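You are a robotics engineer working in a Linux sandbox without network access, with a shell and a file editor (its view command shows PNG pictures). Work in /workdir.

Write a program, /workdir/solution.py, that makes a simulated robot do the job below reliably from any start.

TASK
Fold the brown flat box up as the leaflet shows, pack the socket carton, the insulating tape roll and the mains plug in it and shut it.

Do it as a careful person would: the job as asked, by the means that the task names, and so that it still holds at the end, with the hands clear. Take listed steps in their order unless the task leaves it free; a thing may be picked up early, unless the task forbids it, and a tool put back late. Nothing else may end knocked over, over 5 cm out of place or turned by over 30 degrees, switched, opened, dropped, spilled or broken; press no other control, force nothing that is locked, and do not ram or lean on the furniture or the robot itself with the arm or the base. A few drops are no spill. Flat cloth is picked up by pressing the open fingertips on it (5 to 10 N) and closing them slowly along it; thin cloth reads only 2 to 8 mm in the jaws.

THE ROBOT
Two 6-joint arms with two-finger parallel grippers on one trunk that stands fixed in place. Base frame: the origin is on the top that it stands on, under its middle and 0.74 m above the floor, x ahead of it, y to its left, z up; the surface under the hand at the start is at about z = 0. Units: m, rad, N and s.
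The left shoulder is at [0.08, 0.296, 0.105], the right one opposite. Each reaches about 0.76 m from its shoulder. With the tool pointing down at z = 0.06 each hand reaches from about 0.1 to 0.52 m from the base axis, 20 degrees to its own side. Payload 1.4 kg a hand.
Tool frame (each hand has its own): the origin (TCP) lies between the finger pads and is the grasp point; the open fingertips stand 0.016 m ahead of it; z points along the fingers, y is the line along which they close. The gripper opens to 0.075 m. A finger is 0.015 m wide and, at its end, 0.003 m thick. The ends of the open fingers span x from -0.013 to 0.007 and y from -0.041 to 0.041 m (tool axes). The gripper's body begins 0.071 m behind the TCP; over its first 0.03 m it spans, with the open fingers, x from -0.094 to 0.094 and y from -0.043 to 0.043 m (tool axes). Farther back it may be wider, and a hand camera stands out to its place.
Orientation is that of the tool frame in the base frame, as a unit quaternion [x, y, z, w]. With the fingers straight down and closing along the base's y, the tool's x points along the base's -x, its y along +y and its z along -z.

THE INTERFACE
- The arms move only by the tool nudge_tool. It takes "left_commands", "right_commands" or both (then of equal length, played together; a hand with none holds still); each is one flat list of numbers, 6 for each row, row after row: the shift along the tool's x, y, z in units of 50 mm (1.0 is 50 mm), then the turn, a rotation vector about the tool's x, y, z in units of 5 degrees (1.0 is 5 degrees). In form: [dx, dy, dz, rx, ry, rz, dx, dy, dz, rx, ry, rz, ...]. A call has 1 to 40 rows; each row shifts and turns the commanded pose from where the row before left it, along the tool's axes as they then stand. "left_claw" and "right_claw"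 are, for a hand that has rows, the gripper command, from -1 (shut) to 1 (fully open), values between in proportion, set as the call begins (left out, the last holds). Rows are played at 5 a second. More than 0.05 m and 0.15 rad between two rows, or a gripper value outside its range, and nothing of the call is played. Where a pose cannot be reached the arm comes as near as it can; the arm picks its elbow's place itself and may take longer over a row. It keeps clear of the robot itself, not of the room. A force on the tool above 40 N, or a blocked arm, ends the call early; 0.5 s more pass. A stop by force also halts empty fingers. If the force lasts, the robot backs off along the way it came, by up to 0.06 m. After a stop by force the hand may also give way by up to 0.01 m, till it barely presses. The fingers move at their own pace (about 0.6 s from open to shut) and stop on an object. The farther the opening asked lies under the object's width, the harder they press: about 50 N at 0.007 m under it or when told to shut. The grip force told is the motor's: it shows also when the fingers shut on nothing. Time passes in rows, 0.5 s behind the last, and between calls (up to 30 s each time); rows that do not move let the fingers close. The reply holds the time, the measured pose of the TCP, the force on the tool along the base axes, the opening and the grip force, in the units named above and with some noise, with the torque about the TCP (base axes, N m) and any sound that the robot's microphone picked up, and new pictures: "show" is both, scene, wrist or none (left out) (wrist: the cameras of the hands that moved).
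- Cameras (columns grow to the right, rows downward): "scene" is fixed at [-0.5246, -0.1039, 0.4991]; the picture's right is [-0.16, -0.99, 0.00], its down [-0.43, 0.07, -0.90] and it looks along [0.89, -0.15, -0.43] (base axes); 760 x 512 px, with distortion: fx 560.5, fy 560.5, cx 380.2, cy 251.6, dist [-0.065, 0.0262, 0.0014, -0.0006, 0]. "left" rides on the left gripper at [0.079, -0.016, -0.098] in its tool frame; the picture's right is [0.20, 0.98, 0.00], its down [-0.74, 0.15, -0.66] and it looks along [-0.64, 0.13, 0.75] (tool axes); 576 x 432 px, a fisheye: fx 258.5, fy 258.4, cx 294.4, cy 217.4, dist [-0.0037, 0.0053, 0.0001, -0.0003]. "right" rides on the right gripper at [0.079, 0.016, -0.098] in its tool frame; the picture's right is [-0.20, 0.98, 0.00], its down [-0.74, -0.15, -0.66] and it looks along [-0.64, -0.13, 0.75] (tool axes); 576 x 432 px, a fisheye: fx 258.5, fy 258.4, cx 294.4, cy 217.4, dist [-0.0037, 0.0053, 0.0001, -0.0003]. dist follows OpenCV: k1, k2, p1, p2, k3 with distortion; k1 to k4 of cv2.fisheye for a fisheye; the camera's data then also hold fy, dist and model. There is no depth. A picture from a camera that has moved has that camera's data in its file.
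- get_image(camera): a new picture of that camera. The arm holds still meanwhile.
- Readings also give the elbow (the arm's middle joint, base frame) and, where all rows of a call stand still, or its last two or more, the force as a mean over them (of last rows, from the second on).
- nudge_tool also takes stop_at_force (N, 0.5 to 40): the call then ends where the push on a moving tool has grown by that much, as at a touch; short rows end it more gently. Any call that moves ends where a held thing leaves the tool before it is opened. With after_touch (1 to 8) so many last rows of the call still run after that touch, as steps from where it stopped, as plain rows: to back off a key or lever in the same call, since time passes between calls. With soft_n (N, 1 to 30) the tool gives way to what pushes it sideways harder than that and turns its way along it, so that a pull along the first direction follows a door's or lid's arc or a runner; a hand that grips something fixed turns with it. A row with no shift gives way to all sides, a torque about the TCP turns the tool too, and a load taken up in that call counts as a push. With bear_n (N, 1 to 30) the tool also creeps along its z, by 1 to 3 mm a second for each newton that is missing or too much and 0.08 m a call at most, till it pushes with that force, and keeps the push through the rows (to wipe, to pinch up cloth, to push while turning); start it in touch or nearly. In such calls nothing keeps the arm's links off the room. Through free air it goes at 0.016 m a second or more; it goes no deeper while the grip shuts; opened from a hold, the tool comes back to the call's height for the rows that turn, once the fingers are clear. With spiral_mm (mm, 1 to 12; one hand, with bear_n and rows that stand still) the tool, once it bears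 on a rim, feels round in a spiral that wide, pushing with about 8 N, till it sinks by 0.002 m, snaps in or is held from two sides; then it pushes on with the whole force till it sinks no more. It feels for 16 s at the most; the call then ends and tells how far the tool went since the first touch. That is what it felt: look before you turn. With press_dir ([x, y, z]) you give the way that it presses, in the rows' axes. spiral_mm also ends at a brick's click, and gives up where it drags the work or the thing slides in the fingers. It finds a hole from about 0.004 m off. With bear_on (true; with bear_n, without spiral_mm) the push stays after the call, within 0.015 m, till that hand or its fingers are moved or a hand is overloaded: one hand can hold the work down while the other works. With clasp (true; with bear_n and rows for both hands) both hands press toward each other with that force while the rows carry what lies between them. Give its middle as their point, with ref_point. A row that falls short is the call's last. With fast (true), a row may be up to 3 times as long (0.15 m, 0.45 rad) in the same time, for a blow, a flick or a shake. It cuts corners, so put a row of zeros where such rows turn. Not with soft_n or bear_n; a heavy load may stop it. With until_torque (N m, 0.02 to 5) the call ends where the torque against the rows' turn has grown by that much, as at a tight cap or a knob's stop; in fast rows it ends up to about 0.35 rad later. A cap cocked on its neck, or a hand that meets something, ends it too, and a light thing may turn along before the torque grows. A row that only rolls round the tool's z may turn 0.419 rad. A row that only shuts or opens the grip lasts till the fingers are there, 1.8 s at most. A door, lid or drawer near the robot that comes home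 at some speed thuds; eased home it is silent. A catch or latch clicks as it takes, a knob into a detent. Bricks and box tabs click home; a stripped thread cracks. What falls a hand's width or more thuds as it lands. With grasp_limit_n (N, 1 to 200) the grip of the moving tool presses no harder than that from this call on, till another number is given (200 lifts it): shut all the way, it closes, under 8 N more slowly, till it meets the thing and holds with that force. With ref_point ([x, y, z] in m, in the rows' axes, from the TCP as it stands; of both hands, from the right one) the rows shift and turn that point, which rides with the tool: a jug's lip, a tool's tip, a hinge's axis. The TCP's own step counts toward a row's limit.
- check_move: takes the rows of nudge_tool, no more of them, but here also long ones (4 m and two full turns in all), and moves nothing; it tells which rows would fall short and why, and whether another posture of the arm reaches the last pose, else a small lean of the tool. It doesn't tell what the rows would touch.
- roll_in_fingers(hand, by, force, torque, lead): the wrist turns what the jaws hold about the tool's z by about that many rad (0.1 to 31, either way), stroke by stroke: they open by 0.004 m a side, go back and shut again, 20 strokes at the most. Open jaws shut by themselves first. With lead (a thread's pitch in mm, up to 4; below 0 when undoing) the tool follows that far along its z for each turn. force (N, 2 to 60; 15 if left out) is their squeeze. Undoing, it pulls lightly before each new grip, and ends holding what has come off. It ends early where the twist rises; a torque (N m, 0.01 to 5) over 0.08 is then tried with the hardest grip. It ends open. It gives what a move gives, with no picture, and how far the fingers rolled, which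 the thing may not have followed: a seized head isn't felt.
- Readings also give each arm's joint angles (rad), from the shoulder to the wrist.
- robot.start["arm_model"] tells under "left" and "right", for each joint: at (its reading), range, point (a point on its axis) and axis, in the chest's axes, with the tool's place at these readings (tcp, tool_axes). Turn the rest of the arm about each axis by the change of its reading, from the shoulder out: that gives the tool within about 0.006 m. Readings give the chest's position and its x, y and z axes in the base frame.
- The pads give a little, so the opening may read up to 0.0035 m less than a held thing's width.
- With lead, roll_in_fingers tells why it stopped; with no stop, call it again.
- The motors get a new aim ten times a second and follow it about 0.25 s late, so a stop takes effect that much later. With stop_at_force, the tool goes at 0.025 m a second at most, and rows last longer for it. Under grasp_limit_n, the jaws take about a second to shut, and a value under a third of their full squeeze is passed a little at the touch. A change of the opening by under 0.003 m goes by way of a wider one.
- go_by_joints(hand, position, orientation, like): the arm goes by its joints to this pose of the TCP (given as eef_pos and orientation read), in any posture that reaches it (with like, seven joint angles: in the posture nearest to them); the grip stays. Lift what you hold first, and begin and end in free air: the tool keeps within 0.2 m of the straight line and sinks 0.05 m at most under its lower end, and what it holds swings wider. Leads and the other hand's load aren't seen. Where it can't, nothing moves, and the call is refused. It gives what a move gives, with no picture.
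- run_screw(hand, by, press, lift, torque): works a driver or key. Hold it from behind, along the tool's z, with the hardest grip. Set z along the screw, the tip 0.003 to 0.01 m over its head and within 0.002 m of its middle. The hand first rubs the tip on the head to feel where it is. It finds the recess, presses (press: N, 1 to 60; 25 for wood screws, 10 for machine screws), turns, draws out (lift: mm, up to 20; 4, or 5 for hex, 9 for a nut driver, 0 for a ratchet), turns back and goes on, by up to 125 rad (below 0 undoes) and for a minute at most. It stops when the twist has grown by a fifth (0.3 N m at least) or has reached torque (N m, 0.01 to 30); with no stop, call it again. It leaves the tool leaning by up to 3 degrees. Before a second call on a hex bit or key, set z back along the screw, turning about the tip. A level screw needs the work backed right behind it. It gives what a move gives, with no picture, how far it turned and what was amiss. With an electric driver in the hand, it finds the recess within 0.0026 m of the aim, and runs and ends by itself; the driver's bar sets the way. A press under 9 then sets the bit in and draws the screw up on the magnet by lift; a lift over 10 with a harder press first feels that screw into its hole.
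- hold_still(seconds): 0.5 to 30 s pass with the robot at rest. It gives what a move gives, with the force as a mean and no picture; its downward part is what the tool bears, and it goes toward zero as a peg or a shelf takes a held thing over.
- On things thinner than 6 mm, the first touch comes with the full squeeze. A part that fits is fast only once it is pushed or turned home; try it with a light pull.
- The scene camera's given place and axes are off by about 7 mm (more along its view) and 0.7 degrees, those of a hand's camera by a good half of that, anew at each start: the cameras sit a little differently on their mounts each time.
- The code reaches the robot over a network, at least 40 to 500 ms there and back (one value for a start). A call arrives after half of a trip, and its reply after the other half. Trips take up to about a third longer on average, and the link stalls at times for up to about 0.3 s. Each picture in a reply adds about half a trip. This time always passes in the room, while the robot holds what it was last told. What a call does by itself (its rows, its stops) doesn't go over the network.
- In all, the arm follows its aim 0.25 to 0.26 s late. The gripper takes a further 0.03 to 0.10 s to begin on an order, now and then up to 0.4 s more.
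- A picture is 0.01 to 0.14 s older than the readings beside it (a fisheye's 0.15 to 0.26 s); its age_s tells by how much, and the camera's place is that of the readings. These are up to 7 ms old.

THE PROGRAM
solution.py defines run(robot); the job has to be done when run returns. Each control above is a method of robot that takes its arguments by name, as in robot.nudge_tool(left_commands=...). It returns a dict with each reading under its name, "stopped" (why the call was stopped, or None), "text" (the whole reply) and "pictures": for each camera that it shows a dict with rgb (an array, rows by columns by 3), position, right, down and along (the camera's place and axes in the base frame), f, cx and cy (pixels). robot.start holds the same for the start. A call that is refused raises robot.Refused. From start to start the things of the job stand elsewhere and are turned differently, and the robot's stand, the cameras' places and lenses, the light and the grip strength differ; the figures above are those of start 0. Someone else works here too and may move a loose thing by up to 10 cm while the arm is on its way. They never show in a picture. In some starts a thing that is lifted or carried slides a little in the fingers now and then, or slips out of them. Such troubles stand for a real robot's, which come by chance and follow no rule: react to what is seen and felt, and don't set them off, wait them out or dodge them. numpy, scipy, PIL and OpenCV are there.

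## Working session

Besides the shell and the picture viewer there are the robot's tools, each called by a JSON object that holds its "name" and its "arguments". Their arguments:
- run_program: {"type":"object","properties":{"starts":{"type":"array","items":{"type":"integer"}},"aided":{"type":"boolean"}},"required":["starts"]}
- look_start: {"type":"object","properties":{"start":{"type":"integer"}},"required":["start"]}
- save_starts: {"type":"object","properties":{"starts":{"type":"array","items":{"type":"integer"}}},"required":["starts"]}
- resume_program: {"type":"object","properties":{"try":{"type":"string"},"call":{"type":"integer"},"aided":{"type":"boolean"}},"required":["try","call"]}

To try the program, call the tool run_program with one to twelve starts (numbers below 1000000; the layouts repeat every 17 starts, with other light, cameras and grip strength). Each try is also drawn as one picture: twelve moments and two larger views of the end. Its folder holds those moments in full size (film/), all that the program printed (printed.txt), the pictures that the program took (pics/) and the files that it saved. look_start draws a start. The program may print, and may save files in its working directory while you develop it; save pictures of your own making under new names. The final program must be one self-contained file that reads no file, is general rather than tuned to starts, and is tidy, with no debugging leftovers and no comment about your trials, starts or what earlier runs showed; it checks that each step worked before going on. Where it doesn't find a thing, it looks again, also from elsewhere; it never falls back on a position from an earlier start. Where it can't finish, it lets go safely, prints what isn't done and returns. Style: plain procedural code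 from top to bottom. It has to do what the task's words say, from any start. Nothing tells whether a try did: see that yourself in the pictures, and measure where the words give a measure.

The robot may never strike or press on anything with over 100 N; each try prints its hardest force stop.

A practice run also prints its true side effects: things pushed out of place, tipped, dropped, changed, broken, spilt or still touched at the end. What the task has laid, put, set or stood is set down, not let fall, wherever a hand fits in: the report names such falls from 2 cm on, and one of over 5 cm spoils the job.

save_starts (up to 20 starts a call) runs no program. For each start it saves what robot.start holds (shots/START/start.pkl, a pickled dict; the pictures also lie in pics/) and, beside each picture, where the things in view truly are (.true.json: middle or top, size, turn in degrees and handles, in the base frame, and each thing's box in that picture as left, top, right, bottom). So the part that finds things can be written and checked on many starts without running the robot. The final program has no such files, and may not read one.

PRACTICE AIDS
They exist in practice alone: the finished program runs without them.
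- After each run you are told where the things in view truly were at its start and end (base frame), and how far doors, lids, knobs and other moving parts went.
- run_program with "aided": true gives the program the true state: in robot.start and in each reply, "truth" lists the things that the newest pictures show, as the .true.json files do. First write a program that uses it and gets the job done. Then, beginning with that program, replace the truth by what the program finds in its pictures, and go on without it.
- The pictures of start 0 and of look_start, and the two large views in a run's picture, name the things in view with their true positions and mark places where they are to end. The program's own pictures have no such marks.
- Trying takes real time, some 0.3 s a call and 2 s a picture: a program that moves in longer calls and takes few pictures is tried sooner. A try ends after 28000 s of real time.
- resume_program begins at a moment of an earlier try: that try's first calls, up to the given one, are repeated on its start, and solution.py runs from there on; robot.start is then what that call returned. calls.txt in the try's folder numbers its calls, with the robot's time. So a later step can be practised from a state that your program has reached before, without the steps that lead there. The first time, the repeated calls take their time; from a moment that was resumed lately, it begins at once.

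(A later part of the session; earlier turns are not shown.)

```bash
cd /workdir && cat src/70_tray.py src/75_lid.py; cat dev/dbg.py; cat dev/e5.py
```

```text
# ---------------------------------------------------------------- sides and ears
# The box lies with its lid toward the robot, so each end of it faces one arm.

FRONT_PLACE = (280, -38, 0)
HAND_AT = {1: "left", -1: "right"}
EARS = {(1, -1): "right front ear", (1, 1): "right back ear", (-1, -1): "left front ear", (-1, 1): "left back ear"}


def hold_down(hand, point, along, camera_side, force):
    point = np.array(point, float)
    travel({hand: [at_box(hand, point + 70 * Z, along, camera_side)]}, {hand: 0})
    move({hand: [at_box(hand, point + 2 * Z, along, camera_side),
                 at_box(hand, point, along, camera_side, force=-force * Z)]}, 60)


def at_side(end, angle, out, above, force=(0, 0, 0), push=0):
    """The lower fingertip so far out from a side's crease and above its underside."""
    name = END[end] + "side"
    panel = panel_poses({name: angle})[name]
    along = leaning(-end * X, np.interp(angle, [60, 140], [68, 45]))
    return at_box(HAND_AT[end], apply(panel, [end * (91.5 + out), 0, above]), along, Y, 34,
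                  force=np.multiply(force, (-end, 1, 1)) + push * panel[:3, 2])


def fold_side(end, attempt):
    """Push on a flat side's edge and lift it by friction; then get under it and bend it well past upright."""
    hand, name, push = HAND_AT[end], END[end] + "side", 15 + 2 * attempt
    travel({hand: [at_side(end, 0, 60, 70)]}, {hand: 34})
    hold_down(OTHER[hand], [-15 * end, 0, 4], leaning(end * X, 25), Y, push + 7)
    move({hand: [at_side(end, 0, 56, 6)]})
    if state["box"][name] < 15 or attempt % 2:
        move({hand: [at_side(end, 0, 52, 2.7, (0, 0, -2.5)), at_side(end, 0, 45.5, 2.7, (2, 0, -2)),
                     at_side(end, 0, 45.5, 2.7, (push, 0, -2))]}, 40)
        ANG("push", hand)
        move({hand: [at_side(end, angle, 45.5, 2, force) for angle, force in
                     ((10, (push, 0, 2)), (25, (0.9 * push, 0, 2)), (45, (6, 0, 0)), (60, (3, 0, 0)))]}, 60)
        ANG("lift", hand)
        move({hand: [at_side(end, 45, 45.5, 2), at_side(end, 30, 58, 2), at_side(end, 0, 52, 6)]}, 60)
    move({hand: [at_side(end, 0, 36, 5)] + [at_side(end, angle, 35, -1.5, push=force) for angle, force in
                                            ((30, 0), (60, 3), (90, 3), (115, 4), (148, 7))]}, 60)
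    ANG("top", hand)
    wait(25)
    move({hand: [at_side(end, angle, 35, -2) for angle in np.linspace(140, 55, 6)]}, 60)
    rise(*HANDS)
    state["box"][name] = 84
    look({name: 90})
    return state["box"][name] > 60


def at_ear(end, way, angle, behind, push=0):
    """The fingertips behind an ear; way is -1 for the front ear and 1 for the back ear."""
    panel = panel_poses({EARS[end, way]: angle, END[end] + "side": 90})[EARS[end, way]]
    along = [-end * np.interp(angle, [20, 90, 145], [0.65 - 0.2 * way, 0.45, 0.25]), -way * angle / 400, -1]
    camera_side = [end, -np.interp(angle, [60, 140], [1, 0]) * (way > 0), 0]
    return at_box(HAND_AT[end], apply(panel, [end * 100, way * 100, -behind]), along, camera_side,
                  force=push * panel[:3, 2])


def fold_ear(end, way):
    """Sweep an ear round well past the right angle to which it springs back."""
    hand, start = HAND_AT[end], at_ear(end, way, 0, 20)
    travel({hand: [shift(65 * Z) @ start]}, {hand: 0})
    hold_down(OTHER[hand], [-30 * end, -92 * way, 4], leaning(end * X, 30), -end * X, 18)
    move({hand: [start] + [at_ear(end, way, angle, 6, 3) for angle in (25, 50, 75, 100, 120, 144)]}, 70)
    wait(8)
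    ANG("ear", *HANDS)
    way_back = [at_ear(end, way, angle, 8) for angle in (120, 95, 75)]
    move({hand: way_back + [shift(65 * Z) @ way_back[-1], shift(65 * Z) @ start]})
    rise(OTHER[hand])
    state["box"][EARS[end, way]] = 86


def fold_ears(attempt):
    for ear, name in EARS.items():
        if state["box"][name] < 70:
            fold_ear(*ear)
    look({**dict.fromkeys(EARS.values(), 90), "left side": 12, "right side": 12})
    return all(state["box"][name] >= 70 for name in EARS.values())


def slide_box(hand, grip, goal):
    """Slide the box to a place with a hand that holds it; grip is the hand's pose in the box frame."""
    change = change_of_place(box_place(), np.array(goal))
    path = [on_table(*box_place() + part * change) @ shift(Z) @ grip for part in np.linspace(0, 1, 7)]
    move({hand: path}, 70)
    catch_up({hand: path[-1]})
    frame = true_pose(hand) @ inv(grip)
    state["box"].update(x=frame[0, 3], y=frame[1, 3], yaw=heading(frame[:3, 0]))


def box_is_at(place):
    return np.all(np.abs(change_of_place(box_place(), np.array(place))) < (15, 20, 7))


def turn_box(attempt):
    """Take the box by an upright side and slide it round till its front faces the right arm."""
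    grip = aim([93, -5, 20], leaning(-Y, 25), Y)
    travel({"left": [box_frame() @ shift(55 * Z) @ grip], "right": [rest_pose("right")]}, {"left": 34})
    move({"left": [box_frame() @ grip]})
    if set_jaws("left", 0) > 0.9:
        slide_box("left", grip, FRONT_PLACE)
    ANG("slid", "left")
    set_jaws("left", 34)
    rise("left", height=80)
    look()
    return box_is_at(FRONT_PLACE)


# ---------------------------------------------------------------- the front wall
# From here on the front wall faces the right arm and the lid the left arm.

FRONT = ("front wall", "wall top", "inner wall")
ROLL_PLACE = (290, -125, 16)


def hook():
    return state["box"]["wall top"] + state["box"]["inner wall"]


def at_edge(bend, out, above, force=(0, 0, 0), opening=34):
    """The lower right fingertip so far out from the wall top's crease and above the card's underside."""
    point = apply(panel_poses({"wall top": bend})["inner wall"], [-8, -106.5 - out, above])
    return at_box("right", point, leaning(Y, 68), -X, opening, -Y, force)


def at_inner(angles, force=(0, 0, 0), back=0):
    """The right hand pinching the inner wall from its free edge."""
    panel = box_frame() @ panel_poses(dict(zip(FRONT, angles)))["inner wall"]
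    return pressing("right", panel @ aim([-6, -133 - back, 1.5], Y + 0.2 * X, -X), box_frame()[:3, :3] @ force)


def at_floor(y, z, force=0, lean=42, pull=0):
    return at_box("left", [-22, y, z], leaning(-Y, lean), -X, force=(0, pull, -force))


def hold_floor(y, force=22, lean=42):
    move({"left": [at_floor(y, 65, 0, lean), at_floor(y, 6, 0, lean), at_floor(y, 4, force, lean, 0.2 * force)]})


def get_under_edge(push):
    """Lift the flat inner wall's edge by friction, so that it stays a little up, and slip a finger under it."""
    for _ in range(2):
        move({"right": [at_edge(0, 60, 6)]})
        move({"right": [at_edge(0, 56, 2.7, (0, 0, -2.5)), at_edge(0, 49.5, 2.7, (0, 2, -2)),
                        at_edge(0, 49.5, 2.7, (0, push - 1, -2))]}, 40)
        ANG("push", *HANDS)
        if (inv(at_edge(0, 49.5, 2.7)) @ true_pose("right"))[2, 3] > 12:
            break
        move({"right": [at_edge(bend, 49.5, 2, force) for bend, force in
                        ((9, (0, push, 2)), (26, (0, push, 2.5)), (50, (0, 10, 0)))]}, 60)
        ANG("lift", "right")
        move({"right": [at_edge(24, 49.5, 2), at_edge(12, 62, 2)]}, 60)
    else:
        move({"right": [at_edge(0, 59, 4), at_edge(0, 45, 2.5), at_edge(0, 30, 3.5)]}, 60)
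    move({"right": [at_edge(25, 28, -2)]}, 60)
    ANG("under", "right")


def bend_hook():
    """Bend the three creases one after the other; the side toward which the hand pulls decides which one gives."""
    move({"right": [at_inner((0, *bends), (0, -5, -15)) for bends in ((32, 10), (32, 10), (28, 44))]}, 60)
    ANG("72", *HANDS)
    move({"right": [at_inner((0, 24, 26))]})
    rise("left")
    slide_box("right", inv(box_frame()) @ at_inner((0, 24, 26)), ROLL_PLACE)
    ANG("slid", "right")
    hold_floor(160)
    for bends, push, down in (((34, 32), 11, 2), ((52, 38), 11, 2), ((75, 38), 10, 4), ((97, 38), 10, 6)):
        move({"right": [at_inner((0, *bends), (0, push, -down))] * 2, "left": [at_floor(160, 4, 22, pull=4 - 0.6 * push)]}, 60)
        ANG(str(bends), "right")
    wait(5)
    move({"right": [at_inner((0, 56, 26))]}, 60)
    ANG("back", "right")
    rise("left")
    hold_floor(30, 26, 50)
    move({"right": [at_inner((wall, 50, 20), (0, 3 * sin(wall), 3 * cos(wall))) for wall in (20, 41)]}, 60)
    ANG("41", *HANDS)
    move({"right": [at_inner((20, 55, 24))]}, 60)
    state["box"].update(zip(FRONT, (18, 55, 24)))


def crease_front(attempt):
    """Pinch the inner wall and bend it over, so that the front wall stays a little up, with a hook at its top."""
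    travel({"right": [at_edge(0, 62, 70)], "left": [at_floor(-82, 75, 0, 52)]}, {"right": 34, "left": 0})
    hold_floor(-82, 22 + attempt, 52)
    start = (0, max(hook() - 8, 34), 8)
    if hook() < 28:
        get_under_edge(15 + attempt)
    else:
        move({"right": [at_inner(start, back=40)]})
    move({"right": [at_inner(start)] * 3}, 60, {"right": 24})
    if set_jaws("right", 0) > 0.9:
        ANG("pinch", "right")
        bend_hook()
    set_jaws("right", 24)
    move({"right": [true_pose("right") @ shift(-45 * Z)]})
    ANG("creased", *HANDS)
    rise(*HANDS, height=100)
    look(dict.fromkeys(FRONT, 50))
    return hook() > 62


def at_wall(out, opening, angle=90, lean=0, push=0, down=0, x=0):
    """The right hand astride the front wall, its outer fingertip at the wall's outside so far from the crease."""
    point = apply(panel_poses({"front wall": angle})["front wall"], [x, -60 - out, 0])
    return at_box("right", point, leaning(Y, lean), -X, max(opening, 10), -Y, (0, push, -down))


def holds_wall():
    return 6 < read_opening("right") < 11


def outer_fingertip():
    """How far the outer right fingertip is from the front wall's crease, and at which angle."""
    tips = apply(inv(box_frame()) @ true_pose("right"), np.outer((0.5, -0.5), read_opening("right") * Y))
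    _, y, z = min(tips, key=lambda tip: tip[1])
    return np.hypot(y + 60, z), heading((-60 - y, z))


def raise_front():
    """Push the front wall upright with one finger a little under its top; the other comes to stand over the hook."""
    start = max(state["box"]["front wall"] - 16, 7)
    way_in = [at_height(at_wall(84, 68, start, 15), 110), at_wall(52, 68, start, 32) @ shift(-50 * Z)]
    travel({"right": way_in, "left": [at_floor(14, 100)]}, {"right": 68, "left": 0})
    hold_floor(14, 24, 38)
    for _ in range(4):
        sweep = [at_wall(35, 68, angle, 50, 6, -2) for angle in np.linspace(start + 16, 90, 4)]
        move({"right": [at_wall(52, 68, start, 45), at_wall(39 - start / 10, 68, start, 50)] + sweep}, 60)
        out, angle = outer_fingertip()
        ANG("90 %.0f %.0f" % (out, angle), "right")
        if 30 < out < 39 and angle > 83:
            break
        start = np.clip(angle - 54, 7, 36)
        move({"right": [at_wall(out + 3, 68, angle - 25, 50), at_wall(57, 68, start + 8, 48)]}, 60)
    for opening in (58, 48, 38):
        lag = np.clip(35 - outer_fingertip()[0], -8, 6)
        move({"right": [at_wall(35 + lag, opening, 90, 50, 5, -1)] * 2}, 60, {"right": opening})
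    ANG("close", "right")


def roll_front():
    """Roll the inner wall down over the ears with the inner finger and squeeze the double wall flat."""
    move({"right": [at_wall(33, 38, 90, 30, 5, 4), at_wall(27, 38, 90, 16, 5, 13)]}, 60)
    ANG("8", "right")
    move({"right": [at_wall(25, 30, 90, 7, 3, 12), at_wall(17, 30, 90, 0, 1, 6)]}, 40, {"right": 30})
    ANG("0", "right")
    for down in (8, 15, 22):
        if 7 < true_pose("right")[2, 3] < 43:
            move({"right": [at_wall(8, 30, push=1, down=down)] * 3}, 40)
            ANG("down", "right")
    if true_pose("right")[2, 3] > 30 or read_opening("right") > 37:
        return False
    for opening in (22, 15, 0, 0, 20, 0, 0):
        if not holds_wall():
            move({"right": [at_wall(6, opening, down=opening / 6)] * 4}, 40, {"right": opening})
            ANG("roll" + FINE(), "right")
    return holds_wall()


def stroke_wall(squeeze):
    """Squeeze the tabs over their slots; then let the fingers slip down the double wall, to drag the tabs in."""
    set_jaws("right", 13)
    move({"right": [at_wall(25, 0)]}, 60)
    set_jaws("right", 0)
    ANG("soft" + FINE(), "right")
    move({"right": [at_wall(25, 0, down=24)] * 2}, 60)
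    set_jaws("right", 0, grasp_limit_n=squeeze)
    move({"right": [at_wall(17, 0, down=30)] * 3}, 40)
    ANG("milk" + FINE(), "right")
    move({"right": [true_pose("right")]}, 60)
    set_jaws("right", 0, grasp_limit_n=200)


def press_wall():
    """Let go of the double wall and press on the inner edge of its top."""
    above = at_height(shift(2 * box_frame()[:3, 1]) @ true_pose("right"), 58)
    set_jaws("right", 16)
    rise("right", height=62)
    if set_jaws("right", 2) > 4:
        return
    move({"right": [above]})
    catch_up({"right": above}, 1.5)
    top = at_height(goal_pose("right"), 49)
    move({"right": [pressing("right", top, -force * Z) for force in (0, 6)]}, 40)
    if true_pose("right")[2, 3] > 42:
        move({"right": [pressing("right", top, -force * Z) for force in (15, 28, 28)]}, 40)
    ANG("press" + FINE(), "right")
    rise("right", height=62)


def lock_front(attempt):
    """Roll the front wall over the ears and press it home. Two clicks tell that its tabs are in."""
    if state["box"]["front wall"] < 78:
        state["clicks"] = 0
    raise_front()
    if roll_front():
        for squeeze in (18, 13, 22):
            if state["clicks"] < 2:
                stroke_wall(squeeze)
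        if state["clicks"] < 2:
            press_wall()
    locked = state["clicks"] >= 2
    move({"right": [true_pose("right")] * 4}, jaws={"right": 26 if locked else 60})
    rise("right", height=105)
    rise("left", height=100)
    state["box"].update(zip(FRONT, (90, 82, 97) if locked else (60, 70, 50)))
    look(None if locked else dict.fromkeys(FRONT, 60))
    return locked



# ---------------------------------------------------------------- the back wall, the wings and the flap
# The right hand holds the box by its front wall while the left hand works on the lid.

WALL_GRIP = aim([-20, -58, 14], leaning(X, 30), -X)
LID_PLACE = (305, -170, -3)
WING_BENDS = [(45, 50), (45, 100), (45, 158), (38, 110), (35, 85)]
FLAP_BENDS = [(28, 45), (14, 90), (6, 121), (10, 100), (14, 72)]
# A tab of the lid: the box's place, the pinch on the flat blank, the angles of back wall and tab, the least result.
TABS = {
    "right wing": ((300, -140, 28), aim([113, 183, 1.5], [-sin(25), -cos(25), 0], -X), WING_BENDS, 74),
    "left wing": (LID_PLACE, aim([-113, 183, 1.5], [sin(18), -cos(18), 0], X), WING_BENDS, 74),
    "flap": (LID_PLACE, aim([30, 238, 1.5], [sin(48), -cos(48), 0], -X), FLAP_BENDS, 55),
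}


def leave_box():
    move({"right": [true_pose("right")]})
    set_jaws("right", 26)
    rise("right", height=75)


def take_box(place):
    """Pinch the front wall, unless the right hand holds it already, and slide the box to a place."""
    for attempt in range(4):
        if holds_wall():
            slide_box("right", WALL_GRIP, place)
            ANG("slid", "right")
            return move({"right": [pressing("right", at_height(goal_pose("right"), WALL_GRIP[2, 3]), -6 * Z)]})
        if attempt:
            leave_box()
            look()
        travel({"right": [box_frame() @ shift(60 * Z) @ WALL_GRIP], "left": [look_pose("left", 110)]}, {"right": 34})
        move({"right": [box_frame() @ WALL_GRIP]})
        set_jaws("right", 0)
        ANG("grip", "right")
    raise GiveUp("the box could not be taken by its front wall")


def at_back(angle, out, above, push=0):
    """The left fingertips under the lid, so far out from the back wall's crease."""
    panel = panel_poses({"back wall": angle})["back wall"]
    return at_box("left", apply(panel, [-10, 61.5 + out, above]), leaning(-Y, 55), -X, force=push * panel[:3, 2])


def raise_lid(attempt):
    """Tip the box a little so that a finger gets under the lid, and swing lid and back wall upright."""
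    take_box(LID_PLACE)
    level = goal_pose("right")
    travel({"left": [at_back(0, 228, 90)]}, {"left": 0})
    move({"right": [box_frame() @ turn(X, 8 + 3 * attempt, (0, -63, 0)) @ WALL_GRIP]}, 60)
    move({"left": [at_back(0, 222, 5), at_back(0, 182, 5)]})
    ANG("under", *HANDS)
    move({"right": [level], "left": [at_back(8, 180, 0)]}, 40)
    move({"left": [at_back(angle, 178, -2, 1) for angle in (20, 40, 60, 80, 97)]})
    ANG("top", "left")
    move({"left": [at_back(angle, 178, -4) for angle in (80, 60, 35)] + [at_back(30, 228, 0), at_back(42, 228, 0)]})
    state["box"]["back wall"] = 35
    look({"back wall": 40, "lid": 6}, ["left"], 110)
    return state["box"]["back wall"] > 24


def at_tab(name, wall, angle, back=0):
    panel = panel_poses({"back wall": wall, "lid": state["box"]["lid"], name: angle})[name]
    return box_frame() @ panel @ TABS[name][1] @ shift(-back * Z)


def fold_tab(name, attempt):
    """Pinch a wing or the flap, roll it round its crease and hold it there a while."""
    place, _, bends, least = TABS[name]
    take_box(place)
    now = state["box"]["back wall"], state["box"][name]
    travel({"left": [shift(55 * Z) @ at_tab(name, *now, 60), at_tab(name, *now, 50)]}, {"left": 36})
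    move({"left": [at_tab(name, *now)]})
    if set_jaws("left", 0) > 0.9:
        ANG("pinch", "left")
        move({"left": [at_tab(name, *bend) for bend in bends[:3] if bend[1] > now[1]]}, 60)
        ANG("top", "left")
        wait(30)
        move({"left": [at_tab(name, *bend) for bend in bends[3:]]}, 60)
        now = state["box"]["back wall"], state["box"][name] = bends[-1]
    set_jaws("left", 24)
    move({"left": [at_tab(name, *now, 55)]})
    ANG("off", "left")
    look({"back wall": 15, name: 90, "lid": 5}, ["left"], 110)
    return state["box"][name] > least

import pickle, builtins, time, traceback
np.set_printoptions(precision=1, suppress=True, linewidth=200)
SHORT = {"left side": "Ls", "right side": "Rs", "left front ear": "Lf", "right front ear": "Rf", "left back ear": "Lb", "right back ear": "Rb",
         "front wall": "fw", "wall top": "wt", "inner wall": "iw", "back wall": "bw", "lid": "lid", "left wing": "Lw", "right wing": "Rw", "flap": "fl"}
TNAME = {n: "brown flat box " + {"left wing": "left lid wing", "right wing": "right lid wing", "flap": "lid flap"}.get(n, n) for n in SHORT}
TNAME.update({CARTON: CARTON, TAPE: "insulating tape roll", PLUG: PLUG})
TRUTH = {}
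CALLS = [0]
def DEBUG(*a):
    with open("log.txt", "a") as f:
        builtins.print(*a, file=f)

class Spy:
    def __init__(self, robot):
        self.r = robot; self.start = robot.start; self.Refused = robot.Refused
        self.note(robot.start)
    def note(self, r):
        for t in r.get("truth", []):
            old = TRUTH.get(t["name"])
            if old and not t["name"].startswith("brown flat box ") and "centre" in t and norm(np.subtract(t["centre"], old["centre"])) > 0.02:
                DEBUG("   ~", CALLS[0], t["name"], old["centre"], "->", t["centre"], t.get("tilt") or "")
            TRUTH[t["name"]] = dict(t, call=CALLS[0])
    def __getattr__(self, name):
        def call(**kw):
            CALLS[0] += 1
            r = getattr(self.r, name)(**kw)
            self.note(r)
            odd = [(k, v) for k, v in r.items() if not k.startswith(("left_", "right_", "chest", "time", "text", "pictures", "truth", "left joints", "right joints", "stops so")) and v]
            if odd: DEBUG("   !", CALLS[0], str(odd)[:260])
            return r
        return call

def light(v): return {k: x for k, x in v.items() if not (isinstance(x, np.ndarray) and x.size > 100)}
_make_view = make_view
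def make_view(name, picture):
    v = _make_view(name, picture)
    with open("views.pkl", "ab") as f:
        pickle.dump(dict(light(v), call=CALLS[0], truth=dict(TRUTH), box=dict(state.get("box", {})), gauge=state.get("gauge", np.eye(4))), f)
    return v

def TRUE_PLACE(name="brown flat box"):
    if name not in TRUTH: return np.zeros(3)
    b = TRUTH[name]
    F = state.get("gauge", np.eye(4)) @ on_table(1000 * b["centre"][0], 1000 * b["centre"][1], b.get("yaw", 0))
    return np.r_[F[:2, 3], heading(F[:3, 0])]
_survey = survey
def survey():
    views = _survey()
    if TRUTH:
        state["gauge"] = np.eye(4); DEBUG("gauge", change_of_place(TRUE_PLACE(), box_place()))
        state["gauge"] = box_frame() @ inv(on_table(*TRUE_PLACE()))
    return views
def ITEM(name, score):
    DEBUG("  item", CALLS[0], name, state["items"][name], "%.2f" % score, *(["err", change_of_place(TRUE_PLACE(TNAME[name]), state["items"][name])] if TRUTH else []))
def NOW(n):
    return TRUTH[TNAME[n]]["now"] if TNAME[n] in TRUTH else 0
def ANG(tag="", *hands):
    s = ""
    for h in hands:
        B = box_frame()
        s += " %s[%.0f %.0f %.1f] F[%.0f %.0f %.0f] o%.1f" % (h[0], *(inv(B) @ true_pose(h))[:3, 3], *(B[:3, :3].T @ state["reply"][h + "_ft_force"]), read_opening(h))
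    last = state.setdefault("last", {})
    new = [n for n in SHORT if abs(NOW(n) - last.get(n, 0)) > 1.5]
    off = change_of_place(box_place(), TRUE_PLACE()) if TRUTH else np.zeros(3)
    tilt = TRUTH.get("brown flat box", {}).get("tilt")
    DEBUG(CALLS[0], tag + s, "|", " ".join("%s=%.0f%s" % (SHORT[n], NOW(n), "" if TRUTH[TNAME[n]]["call"] == CALLS[0] else "?") for n in new), "off %s" % off.round() if np.abs(off).max() > 2.5 else "", "tilt %s" % tilt if tilt else "")
    for n in new: last[n] = NOW(n)
def FINE():
    a = [NOW(n) for n in FRONT]
    tab = apply(panel_poses(dict(zip(FRONT, a)))["inner wall"], [0, -159.3, 1.5])
    return " g%.0f <%.1f %.1f %.1f tab %.1f %.1f>" % (state["reply"]["right_grasp_force"], *a, *tab[1:])
def FIT(names):
    DEBUG(CALLS[0], "fit", box_place(), *(["err", change_of_place(TRUE_PLACE(), box_place())] if TRUTH else []), " ".join("%s=%.0f" % (SHORT[n], state["box"][n]) + ("(%.0f)" % NOW(n) if TRUTH else "") for n in names if n in SHORT))
def MARK(name):
    st = {k: v for k, v in state.items() if k not in ("robot", "reply")}
    st["sightings"] = [(light(s[0]), *s[1:]) for s in st["sightings"]]
    with open("m%d.pkl" % CALLS[0], "wb") as f:
        pickle.dump((st, TRUTH, CALLS[0]), f)
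    DEBUG("MARK", name, CALLS[0], "t", state["reply"].get("time"))
def RESUME(robot):
    import base64, gzip
    st, tr, n = pickle.loads(gzip.decompress(base64.b64decode(BLOB[min(BLOB, key=lambda t: abs(t - robot.start.get("time", 0)))])))
    TRUTH.update(tr); CALLS[0] = n
    state.update(st); state["robot"] = Spy(robot); state["reply"] = robot.start; state["last"] = {}
    if "left_eef_pos" not in robot.start: wait(0.5)
def SNAP(*names):
    return [take_view(n) for n in names or CAMERAS]

from scipy.spatial import ConvexHull
def pieces(hand, o):
    out = []
    for s in (1, -1):
        L = [(0, -6, 2.9), (-25, -25, 6), (-52, -50, 16), (-75, -60, 24)]
        for a, b in zip(L, L[1:]):
            out.append([(x, s * (o / 2 + y), z) for z, x0, t in (a, b) for x in (x0, 7) for y in (0, t)])
    out.append([(x, y, z) for x in (-95, 7) for y in (-43, 43) for z in (-72, -105)])
    out.append([(-44 + 30 * cos(a), 30 * sin(a), z) for a in range(0, 360, 45) for z in (-105, -215)])
    out.append([(84 + x, -16 * SIGN[hand] + y, -120 + z) for x in (-14, 14) for y in (-14, 14) for z in (-14, 14)])
    return [np.array(p, float) for p in out]
def cloud(ps):
    return np.concatenate([(p[:, None] * t + p[None] * (1 - t)).reshape(-1, 3) for p in ps for t in (0.25, 0.5)])
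def CHECK(hand, pose, opening=0):
    if not reachable(hand, pose): DEBUG("   ?", hand, (inv(box_frame()) @ pose)[:3, 3].round(), "unreachable", " ".join("%.2f" % q for q in inverse(hand, pose)[0]))


def print(*a):
    DEBUG("PRINT", *a); builtins.print(*a)
_begin, _run, _do_step = begin, run, do_step
def begin(robot):
    RESUME(robot) if "BLOB" in globals() else _begin(Spy(robot))
def do_step(step, arguments):
    index = [s[1:] for s in STEPS].index((step, *arguments))
    if index < state.get("step", 0) or index > globals().get("LAST", 99): return True
    state["step"] = index
    def logged(*a):
        MARK(step.__name__ + str(a))
        if a[-1] >= globals().get("TRIES", 9): raise EOFError
        return step(*a)
    return _do_step(logged, arguments)
def run(robot):
    try:
        _run(robot)
        MARK("end")
    except EOFError: pass
    except Exception:
        DEBUG(traceback.format_exc()[-700:])
def probe(hand, poses):
    rows, last = [], state["command"][hand]
    for pose in poses:
        rows += (to_vector(shift(TIP * Z) @ inv(last) @ pose @ shift(-TIP * Z)) / [50, 50, 50, 5, 5, 5]).tolist(); last = pose
    return state["robot"].r.check_move(**{hand + "_commands": rows})
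def run(robot):
    begin(robot); rest(*HANDS)
    out = []
    def test(hand, pick):
        top = shift(HOVER * Z) @ pick
        r = probe(hand, [swung(hand, state["command"][hand], top, p) for p in np.linspace(0.2, 1, 5)] + [pick])
        out.append((hand, pick, r["text"])); return r
    n = 0
    for angle in (0, 25, -25, 180, 155, 205, 90, 270):
        for lean in (0, 12, -12, 24, -24, 34, 44, -36, 54):
            pick = grip_pose(PLUG, np.array([126., 223, 0]), 163 + angle, lean)
            if all(inverse("left", shift(z * Z) @ pick)[1] > 0.03 for z in (0, HOVER)):
                r = test("left", pick); n += 1
                if n < 3: DEBUG({k: v for k, v in r.items()})
                DEBUG(angle, lean, r["text"][:110].replace("\n", " "))
    rng = np.random.default_rng(0)
    while len(out) < 420:
        d, a = rng.uniform(70, 210), rng.uniform(-130, 130)
        pick = grip_pose(PLUG, np.array([60 + d * cos(a), 300 + d * sin(a), 0]), rng.uniform(0, 360), rng.uniform(-30, 50))
        if all(inverse("left", shift(z * Z) @ pick)[1] > 0.05 for z in (0, HOVER)): test("left", pick)
    pickle.dump(out, open("probe.pkl", "wb"))
```

```bash
cd /workdir && ./fin
```

```text
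1543 lines
```

{"name": "run_program", "arguments": {"starts": [21,22,23,24]}}

```text
start 21: the program ran to its end; ended at 1268 s after 614 calls; force stops 2, the hardest at 40 N; side effects: none; picture: runs/085_start21/film.png
truly, at the start (base frame, m): brown flat box middle [0.195, -0.051, 0.002], turned 129.0 degrees; socket carton middle [0.341, -0.213, 0.013], turned 111.0 degrees; brown flat box inside top [0.194, -0.052, 0.003], turned 129.0 degrees; insulating tape roll middle [0.355, 0.204, 0.009], turned 146.0 degrees; mains plug middle [0.14, 0.195, 0.01], turned -164.0 degrees; brown flat box left side middle [0.266, -0.14, 0.002], turned to 0.0 degrees (shut 90.0, open 0.0); brown flat box left front ear middle [0.334, -0.086, 0.002], turned to -0.0 degrees (shut 90.0, open 0.0); brown flat box left back ear middle [0.201, -0.192, 0.002], turned to 0.0 degrees (shut 90.0, open 0.0); brown flat box left lid wing middle [0.13, -0.235, 0.002], turned to 0.0 degrees (shut 90.0, open 0.0); brown flat box inner wall middle [0.301, 0.034, 0.002], turned to 0.0 degrees (shut 90.0, open 0.0); brown flat box right front ear middle [0.191, 0.092, 0.002], turned to -0.0 degrees (shut 90.0, open 0.0); brown flat box wall top middle [0.281, 0.018, 0.002], turned to -0.0 degrees (shut 90.0, open 0.0); brown flat box front wall middle [0.261, 0.002, 0.002], turned to -0.0 degrees (shut 90.0, open 0.0); brown flat box back wall middle [0.129, -0.103, 0.002], turned to -0.0 degrees (shut 90.0, open 0.0); brown flat box lid middle [0.067, -0.153, 0.002], turned to -0.0 degrees (shut 90.0, open 0.0); brown flat box right side middle [0.124, 0.038, 0.002], turned to 0.0 degrees (shut 90.0, open 0.0)
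truly, at the end (base frame, m): brown flat box middle [0.08, -0.043, 0.002], turned 29.0 degrees; socket carton middle [0.219, -0.337, 0.013], turned -141.0 degrees; brown flat box inside top [0.079, -0.042, 0.003], turned 29.0 degrees; insulating tape roll middle [0.222, 0.336, 0.009], turned 128.0 degrees; mains plug middle [0.31, 0.342, 0.01], turned 139.0 degrees; brown flat box inner wall middle [0.146, -0.161, 0.003], turned to 1.1 degrees (shut 90.0, open 0.0); brown flat box wall top middle [0.134, -0.139, 0.002], turned to 1.0 degrees (shut 90.0, open 0.0); brown flat box right front ear middle [0.221, -0.064, 0.01], turned to 1.0 degrees (shut 90.0, open 0.0); brown flat box front wall middle [0.121, -0.117, 0.002], turned to 0.3 degrees (shut 90.0, open 0.0); brown flat box right back ear middle [0.137, 0.085, 0.01], turned to 1.0 degrees (shut 90.0, open 0.0); brown flat box right lid wing middle [0.09, 0.152, 0.002], turned to 1.3 degrees (shut 90.0, open 0.0); brown flat box right side middle [0.179, 0.012, 0.01], turned to 20.8 degrees (shut 90.0, open 0.0); brown flat box left front ear middle [0.022, -0.173, 0.012], turned to 21.0 degrees (shut 90.0, open 0.0); brown flat box lid middle [0.001, 0.1, 0.002], turned to 0.0 degrees (shut 90.0, open 0.0); brown flat box back wall middle [0.039, 0.031, 0.002], turned to -0.0 degrees (shut 90.0, open 0.0); brown flat box lid flap middle [-0.036, 0.165, 0.002], turned to 1.1 degrees (shut 90.0, open 0.0)
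truly, parts that move: brown flat box left side turns from 90 (shut) to 0 (open) degrees: 0 at the start, 0 to 3.4 on the way, 1.1 at the end; brown flat box left front ear turns from 90 (shut) to 0 (open) degrees: -0 at the start, -0 to 45.2 on the way, 21 at the end; brown flat box left back ear turns from 90 (shut) to 0 (open) degrees: 0 at the start, -1.5 to 3 on the way, 1.1 at the end; brown flat box left lid wing turns from 90 (shut) to 0 (open) degrees: 0 at the start, 0 to 0 on the way, 0 at the end; brown flat box inner wall turns from 90 (shut) to 0 (open) degrees: 0 at the start, 0 to 2.5 on the way, 1.1 at the end; brown flat box right front ear turns from 90 (shut) to 0 (open) degrees: -0 at the start, -0.2 to 1.3 on the way, 1 at the end; brown flat box wall top turns from 90 (shut) to 0 (open) degrees: -0 at the start, -0 to 2.9 on the way, 1 at the end; brown flat box front wall turns from 90 (shut) to 0 (open) degrees: -0 at the start, -1.8 to 4.8 on the way, 0.3 at the end
Trouble: the flat box could not be slid between the arms
Trouble: the flat box could not be slid between the arms
Not done: folding the left side; folding the ears; turning the box; creasing the front wall; locking the front wall; raising the back wall; folding the right wing; folding the left wing; folding the flap; turning the box for packing; packing the three things; shutting the box

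start 22: the program ran to its end; ended at 1001 s after 432 calls; force stops 0; side effects: none; picture: runs/085_start22/film.png
truly, at the start (base frame, m): brown flat box middle [0.339, -0.148, 0.002], turned 90.0 degrees; socket carton middle [0.392, -0.334, 0.013], turned -153.0 degrees; brown flat box inside top [0.337, -0.148, 0.003], turned 90.0 degrees; insulating tape roll middle [0.279, 0.065, 0.009], turned 115.0 degrees; mains plug middle [0.196, 0.065, 0.01], turned -56.0 degrees; brown flat box left front ear middle [0.424, -0.263, 0.002], turned to -0.0 degrees (shut 90.0, open 0.0); brown flat box left side middle [0.338, -0.262, 0.002], turned to 0.0 degrees (shut 90.0, open 0.0); brown flat box left back ear middle [0.254, -0.261, 0.002], turned to 0.0 degrees (shut 90.0, open 0.0); brown flat box front wall middle [0.423, -0.149, 0.002], turned to -0.0 degrees (shut 90.0, open 0.0); brown flat box wall top middle [0.449, -0.149, 0.002], turned to -0.0 degrees (shut 90.0, open 0.0); brown flat box inner wall middle [0.474, -0.149, 0.002], turned to -0.0 degrees (shut 90.0, open 0.0); brown flat box back wall middle [0.254, -0.147, 0.002], turned to -0.0 degrees (shut 90.0, open 0.0); brown flat box left lid wing middle [0.172, -0.25, 0.002], turned to 0.0 degrees (shut 90.0, open 0.0); brown flat box right front ear middle [0.426, -0.035, 0.002], turned to -0.0 degrees (shut 90.0, open 0.0); brown flat box lid middle [0.175, -0.146, 0.002], turned to -0.0 degrees (shut 90.0, open 0.0); brown flat box right side middle [0.34, -0.034, 0.002], turned to 0.0 degrees (shut 90.0, open 0.0)
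truly, at the end (base frame, m): brown flat box middle [0.303, -0.117, 0.002], turned 21.0 degrees; brown flat box inside top [0.302, -0.115, 0.003], turned 21.0 degrees; brown flat box wall top middle [0.323, -0.172, 0.047], turned to 81.5 degrees (shut 90.0, open 0.0); brown flat box front wall middle [0.325, -0.175, 0.024], turned to 89.4 degrees (shut 90.0, open 0.0); brown flat box inner wall middle [0.322, -0.168, 0.025], turned to 97.5 degrees (shut 90.0, open 0.0); brown flat box lid flap middle [0.321, -0.164, 0.027], turned to 86.3 degrees (shut 90.0, open 0.0); brown flat box left lid wing middle [0.219, -0.143, 0.03], turned to 87.7 degrees (shut 90.0, open 0.0); brown flat box left side middle [0.217, -0.149, 0.024], turned to 89.8 degrees (shut 90.0, open 0.0); brown flat box lid middle [0.3, -0.11, 0.046], turned to 93.2 degrees (shut 90.0, open 0.0); brown flat box right lid wing middle [0.383, -0.082, 0.03], turned to 87.7 degrees (shut 90.0, open 0.0); brown flat box right side middle [0.389, -0.085, 0.024], turned to 89.8 degrees (shut 90.0, open 0.0); brown flat box back wall middle [0.281, -0.058, 0.024], turned to 87.2 degrees (shut 90.0, open 0.0); leaflet middle [-0.152, -0.279, 0.133], turned 90.0 degrees
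truly, parts that move: brown flat box left front ear turns from 90 (shut) to 0 (open) degrees: -0 at the start, -9.8 to 144.5 on the way, 89.6 at the end; brown flat box left side turns from 90 (shut) to 0 (open) degrees: 0 at the start, 0 to 139.1 on the way, 89.8 at the end; brown flat box left back ear turns from 90 (shut) to 0 (open) degrees: 0 at the start, -9.8 to 154.5 on the way, 89.4 at the end; brown flat box front wall turns from 90 (shut) to 0 (open) degrees: -0 at the start, -0.1 to 91 on the way, 89.4 at the end; brown flat box wall top turns from 90 (shut) to 0 (open) degrees: -0 at the start, -0 to 106.1 on the way, 81.5 at the end; brown flat box inner wall turns from 90 (shut) to 0 (open) degrees: -0 at the start, -0.3 to 110.6 on the way, 97.5 at the end; brown flat box back wall turns from 90 (shut) to 0 (open) degrees: -0 at the start, -0.4 to 90.7 on the way, 87.2 at the end; brown flat box left lid wing turns from 90 (shut) to 0 (open) degrees: 0 at the start, 0 to 154.8 on the way, 87.7 at the end
The box is folded, packed and shut.

start 23: the program ran to its end; ended at 1240 s after 541 calls; force stops 0; side effects: none; picture: runs/085_start23/film.png
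truly, at the start (base frame, m): brown flat box middle [0.25, -0.032, 0.002], turned 114.0 degrees; socket carton middle [0.262, -0.412, 0.013], turned -134.0 degrees; brown flat box inside top [0.248, -0.033, 0.003], turned 114.0 degrees; insulating tape roll middle [0.304, 0.182, 0.009], turned -113.0 degrees; mains plug middle [0.171, 0.202, 0.01], turned 178.0 degrees; brown flat box left side middle [0.295, -0.137, 0.002], turned to 0.0 degrees (shut 90.0, open 0.0); brown flat box left front ear middle [0.375, -0.102, 0.002], turned to -0.0 degrees (shut 90.0, open 0.0); brown flat box right front ear middle [0.283, 0.107, 0.002], turned to -0.0 degrees (shut 90.0, open 0.0); brown flat box left back ear middle [0.219, -0.17, 0.002], turned to 0.0 degrees (shut 90.0, open 0.0); brown flat box inner wall middle [0.374, 0.022, 0.002], turned to 0.0 degrees (shut 90.0, open 0.0); brown flat box left lid wing middle [0.139, -0.194, 0.002], turned to 0.0 degrees (shut 90.0, open 0.0); brown flat box wall top middle [0.351, 0.012, 0.002], turned to -0.0 degrees (shut 90.0, open 0.0); brown flat box right side middle [0.204, 0.072, 0.002], turned to 0.0 degrees (shut 90.0, open 0.0); brown flat box front wall middle [0.327, 0.001, 0.002], turned to -0.0 degrees (shut 90.0, open 0.0); brown flat box back wall middle [0.172, -0.066, 0.002], turned to -0.0 degrees (shut 90.0, open 0.0); brown flat box lid middle [0.1, -0.098, 0.002], turned to -0.0 degrees (shut 90.0, open 0.0)
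truly, at the end (base frame, m): brown flat box middle [0.301, -0.016, 0.002], turned 88.0 degrees; socket carton middle [0.262, -0.412, 0.013], turned -134.0 degrees; brown flat box inside top [0.299, -0.016, 0.003], turned 88.0 degrees; insulating tape roll middle [0.322, 0.33, 0.009], turned -121.0 degrees; mains plug middle [0.147, 0.314, 0.01], turned 138.0 degrees; brown flat box left side middle [0.297, -0.108, 0.024], turned to 88.9 degrees (shut 90.0, open 0.0); brown flat box right side middle [0.305, 0.076, 0.024], turned to 88.9 degrees (shut 90.0, open 0.0); brown flat box left back ear middle [0.241, -0.08, 0.024], turned to 91.4 degrees (shut 90.0, open 0.0); brown flat box right back ear middle [0.246, 0.053, 0.024], turned to 91.0 degrees (shut 90.0, open 0.0); brown flat box left lid wing middle [0.139, -0.098, 0.044], turned to 85.5 degrees (shut 90.0, open 0.0); brown flat box right lid wing middle [0.146, 0.079, 0.044], turned to 86.4 degrees (shut 90.0, open 0.0); brown flat box wall top middle [0.359, -0.018, 0.047], turned to 83.6 degrees (shut 90.0, open 0.0); brown flat box inner wall middle [0.356, -0.018, 0.025], turned to 95.4 degrees (shut 90.0, open 0.0); brown flat box front wall middle [0.363, -0.019, 0.024], turned to 89.4 degrees (shut 90.0, open 0.0); brown flat box back wall middle [0.217, -0.012, 0.007], turned to 14.6 degrees (shut 90.0, open 0.0); brown flat box lid middle [0.141, -0.009, 0.027], turned to -0.3 degrees (shut 90.0, open 0.0)
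truly, parts that move: brown flat box left side turns from 90 (shut) to 0 (open) degrees: 0 at the start, 0 to 138.9 on the way, 88.9 at the end; brown flat box left front ear turns from 90 (shut) to 0 (open) degrees: -0 at the start, -9.3 to 146.3 on the way, 89.6 at the end; brown flat box right front ear turns from 90 (shut) to 0 (open) degrees: -0 at the start, -10.1 to 137.6 on the way, 89.6 at the end; brown flat box left back ear turns from 90 (shut) to 0 (open) degrees: 0 at the start, -9.3 to 155 on the way, 91.4 at the end; brown flat box inner wall turns from 90 (shut) to 0 (open) degrees: 0 at the start, -1.2 to 109.9 on the way, 95.4 at the end; brown flat box left lid wing turns from 90 (shut) to 0 (open) degrees: 0 at the start, -0.1 to 155 on the way, 85.5 at the end; brown flat box wall top turns from 90 (shut) to 0 (open) degrees: -0 at the start, -0 to 104.7 on the way, 83.6 at the end; brown flat box right side turns from 90 (shut) to 0 (open) degrees: 0 at the start, 0 to 139.3 on the way, 88.9 at the end
Trouble: the flat box could not be slid between the arms
Trouble: no hand can carry the mains plug
Trouble: no hand can carry the mains plug
Trouble: no hand can carry the mains plug
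Trouble: no hand can carry the mains plug
Trouble: no hand can carry the mains plug
Not done: packing the three things; shutting the box

start 24: the program ran to its end; ended at 1021 s after 444 calls; force stops 0; side effects: none; picture: runs/085_start24/film.png
truly, at the start (base frame, m): brown flat box middle [0.168, -0.098, 0.002], turned 78.0 degrees; socket carton middle [0.299, -0.312, 0.013], turned 133.0 degrees; brown flat box inside top [0.166, -0.097, 0.003], turned 78.0 degrees; insulating tape roll middle [0.193, 0.096, 0.009], turned -62.0 degrees; mains plug middle [0.187, 0.22, 0.01], turned 124.0 degrees; brown flat box left front ear middle [0.23, -0.227, 0.002], turned to -0.0 degrees (shut 90.0, open 0.0); brown flat box inner wall middle [0.301, -0.125, 0.002], turned to 0.0 degrees (shut 90.0, open 0.0); brown flat box wall top middle [0.276, -0.12, 0.002], turned to 0.0 degrees (shut 90.0, open 0.0); brown flat box front wall middle [0.251, -0.115, 0.002], turned to 0.0 degrees (shut 90.0, open 0.0); brown flat box left side middle [0.145, -0.21, 0.002], turned to -0.0 degrees (shut 90.0, open 0.0); brown flat box right front ear middle [0.276, -0.003, 0.002], turned to 0.0 degrees (shut 90.0, open 0.0); brown flat box right side middle [0.191, 0.014, 0.002], turned to -0.0 degrees (shut 90.0, open 0.0); brown flat box left back ear middle [0.063, -0.193, 0.002], turned to 0.0 degrees (shut 90.0, open 0.0); brown flat box back wall middle [0.085, -0.081, 0.002], turned to -0.0 degrees (shut 90.0, open 0.0); brown flat box right back ear middle [0.109, 0.031, 0.002], turned to 0.0 degrees (shut 90.0, open 0.0); brown flat box left lid wing middle [-0.015, -0.166, 0.002], turned to 0.0 degrees (shut 90.0, open 0.0)
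truly, at the end (base frame, m): brown flat box middle [0.295, -0.109, 0.002], turned 22.0 degrees; brown flat box inside top [0.294, -0.108, 0.003], turned 22.0 degrees; brown flat box wall top middle [0.316, -0.164, 0.047], turned to 85.0 degrees (shut 90.0, open 0.0); brown flat box front wall middle [0.318, -0.167, 0.024], turned to 89.4 degrees (shut 90.0, open 0.0); brown flat box inner wall middle [0.315, -0.16, 0.025], turned to 94.1 degrees (shut 90.0, open 0.0); brown flat box lid flap middle [0.313, -0.156, 0.027], turned to 86.2 degrees (shut 90.0, open 0.0); brown flat box left lid wing middle [0.212, -0.138, 0.029], turned to 87.7 degrees (shut 90.0, open 0.0); brown flat box left side middle [0.21, -0.143, 0.024], turned to 89.9 degrees (shut 90.0, open 0.0); brown flat box lid middle [0.292, -0.103, 0.046], turned to 93.3 degrees (shut 90.0, open 0.0); brown flat box right lid wing middle [0.374, -0.073, 0.029], turned to 87.7 degrees (shut 90.0, open 0.0); brown flat box right side middle [0.38, -0.075, 0.024], turned to 89.9 degrees (shut 90.0, open 0.0); brown flat box back wall middle [0.271, -0.051, 0.024], turned to 87.2 degrees (shut 90.0, open 0.0)
truly, parts that move: brown flat box left front ear turns from 90 (shut) to 0 (open) degrees: -0 at the start, -11.2 to 140.8 on the way, 89.6 at the end; brown flat box inner wall turns from 90 (shut) to 0 (open) degrees: 0 at the start, -0.3 to 109.7 on the way, 94.1 at the end; brown flat box wall top turns from 90 (shut) to 0 (open) degrees: 0 at the start, 0 to 107.6 on the way, 85 at the end; brown flat box front wall turns from 90 (shut) to 0 (open) degrees: 0 at the start, -0.1 to 91.9 on the way, 89.4 at the end; brown flat box left side turns from 90 (shut) to 0 (open) degrees: -0 at the start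, -0 to 139.8 on the way, 89.9 at the end; brown flat box right front ear turns from 90 (shut) to 0 (open) degrees: 0 at the start, -8.3 to 144.8 on the way, 89.6 at the end; brown flat box right side turns from 90 (shut) to 0 (open) degrees: -0 at the start, -0 to 138.4 on the way, 89.9 at the end; brown flat box left back ear turns from 90 (shut) to 0 (open) degrees: 0 at the start, -11.2 to 157.8 on the way, 89.4 at the end
The box is folded, packed and shut.
```

```bash
cd /workdir && echo "LAST=0;TRIES=1" > dev/e6.py && ./mk dev/e6.py; cat sec; cat dev/pv.py; cat dev/lib.py | head -60
```

```text
#!/bin/bash
# sec RUNDIR 'step regex' : log lines of that step
awk -v p="$2" '/^MARK [a-z_]*\(/{on=($0~p)} on' /workdir/runs/$1/log.txt | cut -c1-${3:-170}
exec(open('/workdir/dev/lib.py').read())
run=rundir(sys.argv[1]); n=int(sys.argv[2]) if len(sys.argv)>2 else 3
fs=sorted(glob.glob(run+'/pics/*.png'),key=lambda p:int(os.path.basename(p).split('_')[0]))
if len(sys.argv)>3: fs=[f for f in fs if any(k in os.path.basename(f) for k in sys.argv[3].split(','))]
fs=fs[-n:]; print([os.path.basename(f) for f in fs])
sheet([np.array(Image.open(f).convert('RGB')) for f in fs],min(n,3 if n<10 else 4),w=500 if n<10 else 400)
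import glob,pickle,sys,json,time,os
from PIL import Image
for f in sorted(glob.glob('/workdir/src/[1-8]*.py')): exec(compile(open(f).read(),f,'exec'))
np.set_printoptions(precision=2,suppress=True,linewidth=200)
def DEBUG(*a): print(*a)
state.update({"errors":unpack_errors(np.zeros(42)),"command":{h:np.eye(4) for h in HANDS}})
def rundir(run): return glob.glob('/workdir/runs/%s*'%run)[0] if not os.path.isdir('/workdir/runs/%s'%run) else '/workdir/runs/%s'%run
def views_of(run,calls=None):
    run=rundir(run);out=[]
    with open(run+'/views.pkl','rb') as f:
        while True:
            try: out.append(pickle.load(f))
            except EOFError: break
    files=sorted(glob.glob(run+'/pics/*.png'),key=lambda p:int(os.path.basename(p).split('_')[0]))
    for v in out[::-1]:
        v['file']=files.pop() if v['call'] else '%s/pics/000_%s.png'%(run,v['name'])
        assert v['name'] in os.path.basename(v['file'])
    out=[v for v in out if calls is None or v['call'] in calls]
    for v in out:
        v['raw']=np.array(Image.open(v['file']).convert('RGB'))
        v['rgb']=cv2.GaussianBlur(v['raw'].astype(np.float32),(0,0),0.7); v.update(card_maps(v['rgb']))
    return out
def load_state(run,name):
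    st,tr,n=pickle.load(open(rundir(run)+'/'+name+'.pkl','rb'));state.update(st);return tr
def tplace(tr):
    b=tr['brown flat box'];return np.array([1000*b['centre'][0],1000*b['centre'][1],b['yaw']])
def save(im,n='a'): Image.fromarray(np.asarray(im).astype(np.uint8)).save(f'/workdir/v/{n}.png')
def sheet(ims,cols=3,w=None,n='a'):
    w=w or 1500//cols;h=max(int(i.shape[0]*w/i.shape[1]) for i in ims)
    out=np.zeros((h*-(-len(ims)//cols),w*cols,3),np.uint8)
    for k,i in enumerate(ims):
        i=cv2.resize(np.ascontiguousarray(i).astype(np.uint8),(w,int(i.shape[0]*w/i.shape[1])),interpolation=cv2.INTER_AREA if w<i.shape[1] else cv2.INTER_CUBIC)
        out[k//cols*h:k//cols*h+i.shape[0],k%cols*w:k%cols*w+w]=i
    save(out,n)

TN={n:"brown flat box "+{"left wing":"left lid wing","right wing":"right lid wing","flap":"lid flap"}.get(n,n) for n in PANELS if n!="floor"}
AB={"left side": "Ls", "right side": "Rs", "left front ear": "Lf", "right front ear": "Rf", "left back ear": "Lb", "right back ear": "Rb","front wall": "fw", "wall top": "wt", "inner wall": "iw", "back wall": "bw", "lid": "lid", "left wing": "Lw", "right wing": "Rw", "flap": "fl","x":"x","y":"y","yaw":"yaw"}
def tbox(tr,G=np.eye(4)):
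    F=G@on_table(*tplace(tr))
    return dict(zip(PLACE,(*F[:2,3],heading(F[:3,0]))),**{n:tr[t]['now'] if t in tr else 0 for n,t in TN.items()})
def draw(v,box,col=(255,255,0),im=None):
    im=v['raw'].copy() if im is None else im
    poses=on_table(box['x'],box['y'],box['yaw'])@np.array(list(panel_poses(box).values())[1:])
    for P,r in zip(poses,RINGS): cv2.polylines(im,[np.round(8*project(v,apply(P,r[1]))).astype(np.int32)],True,col,1,cv2.LINE_AA,3)
    return im
```

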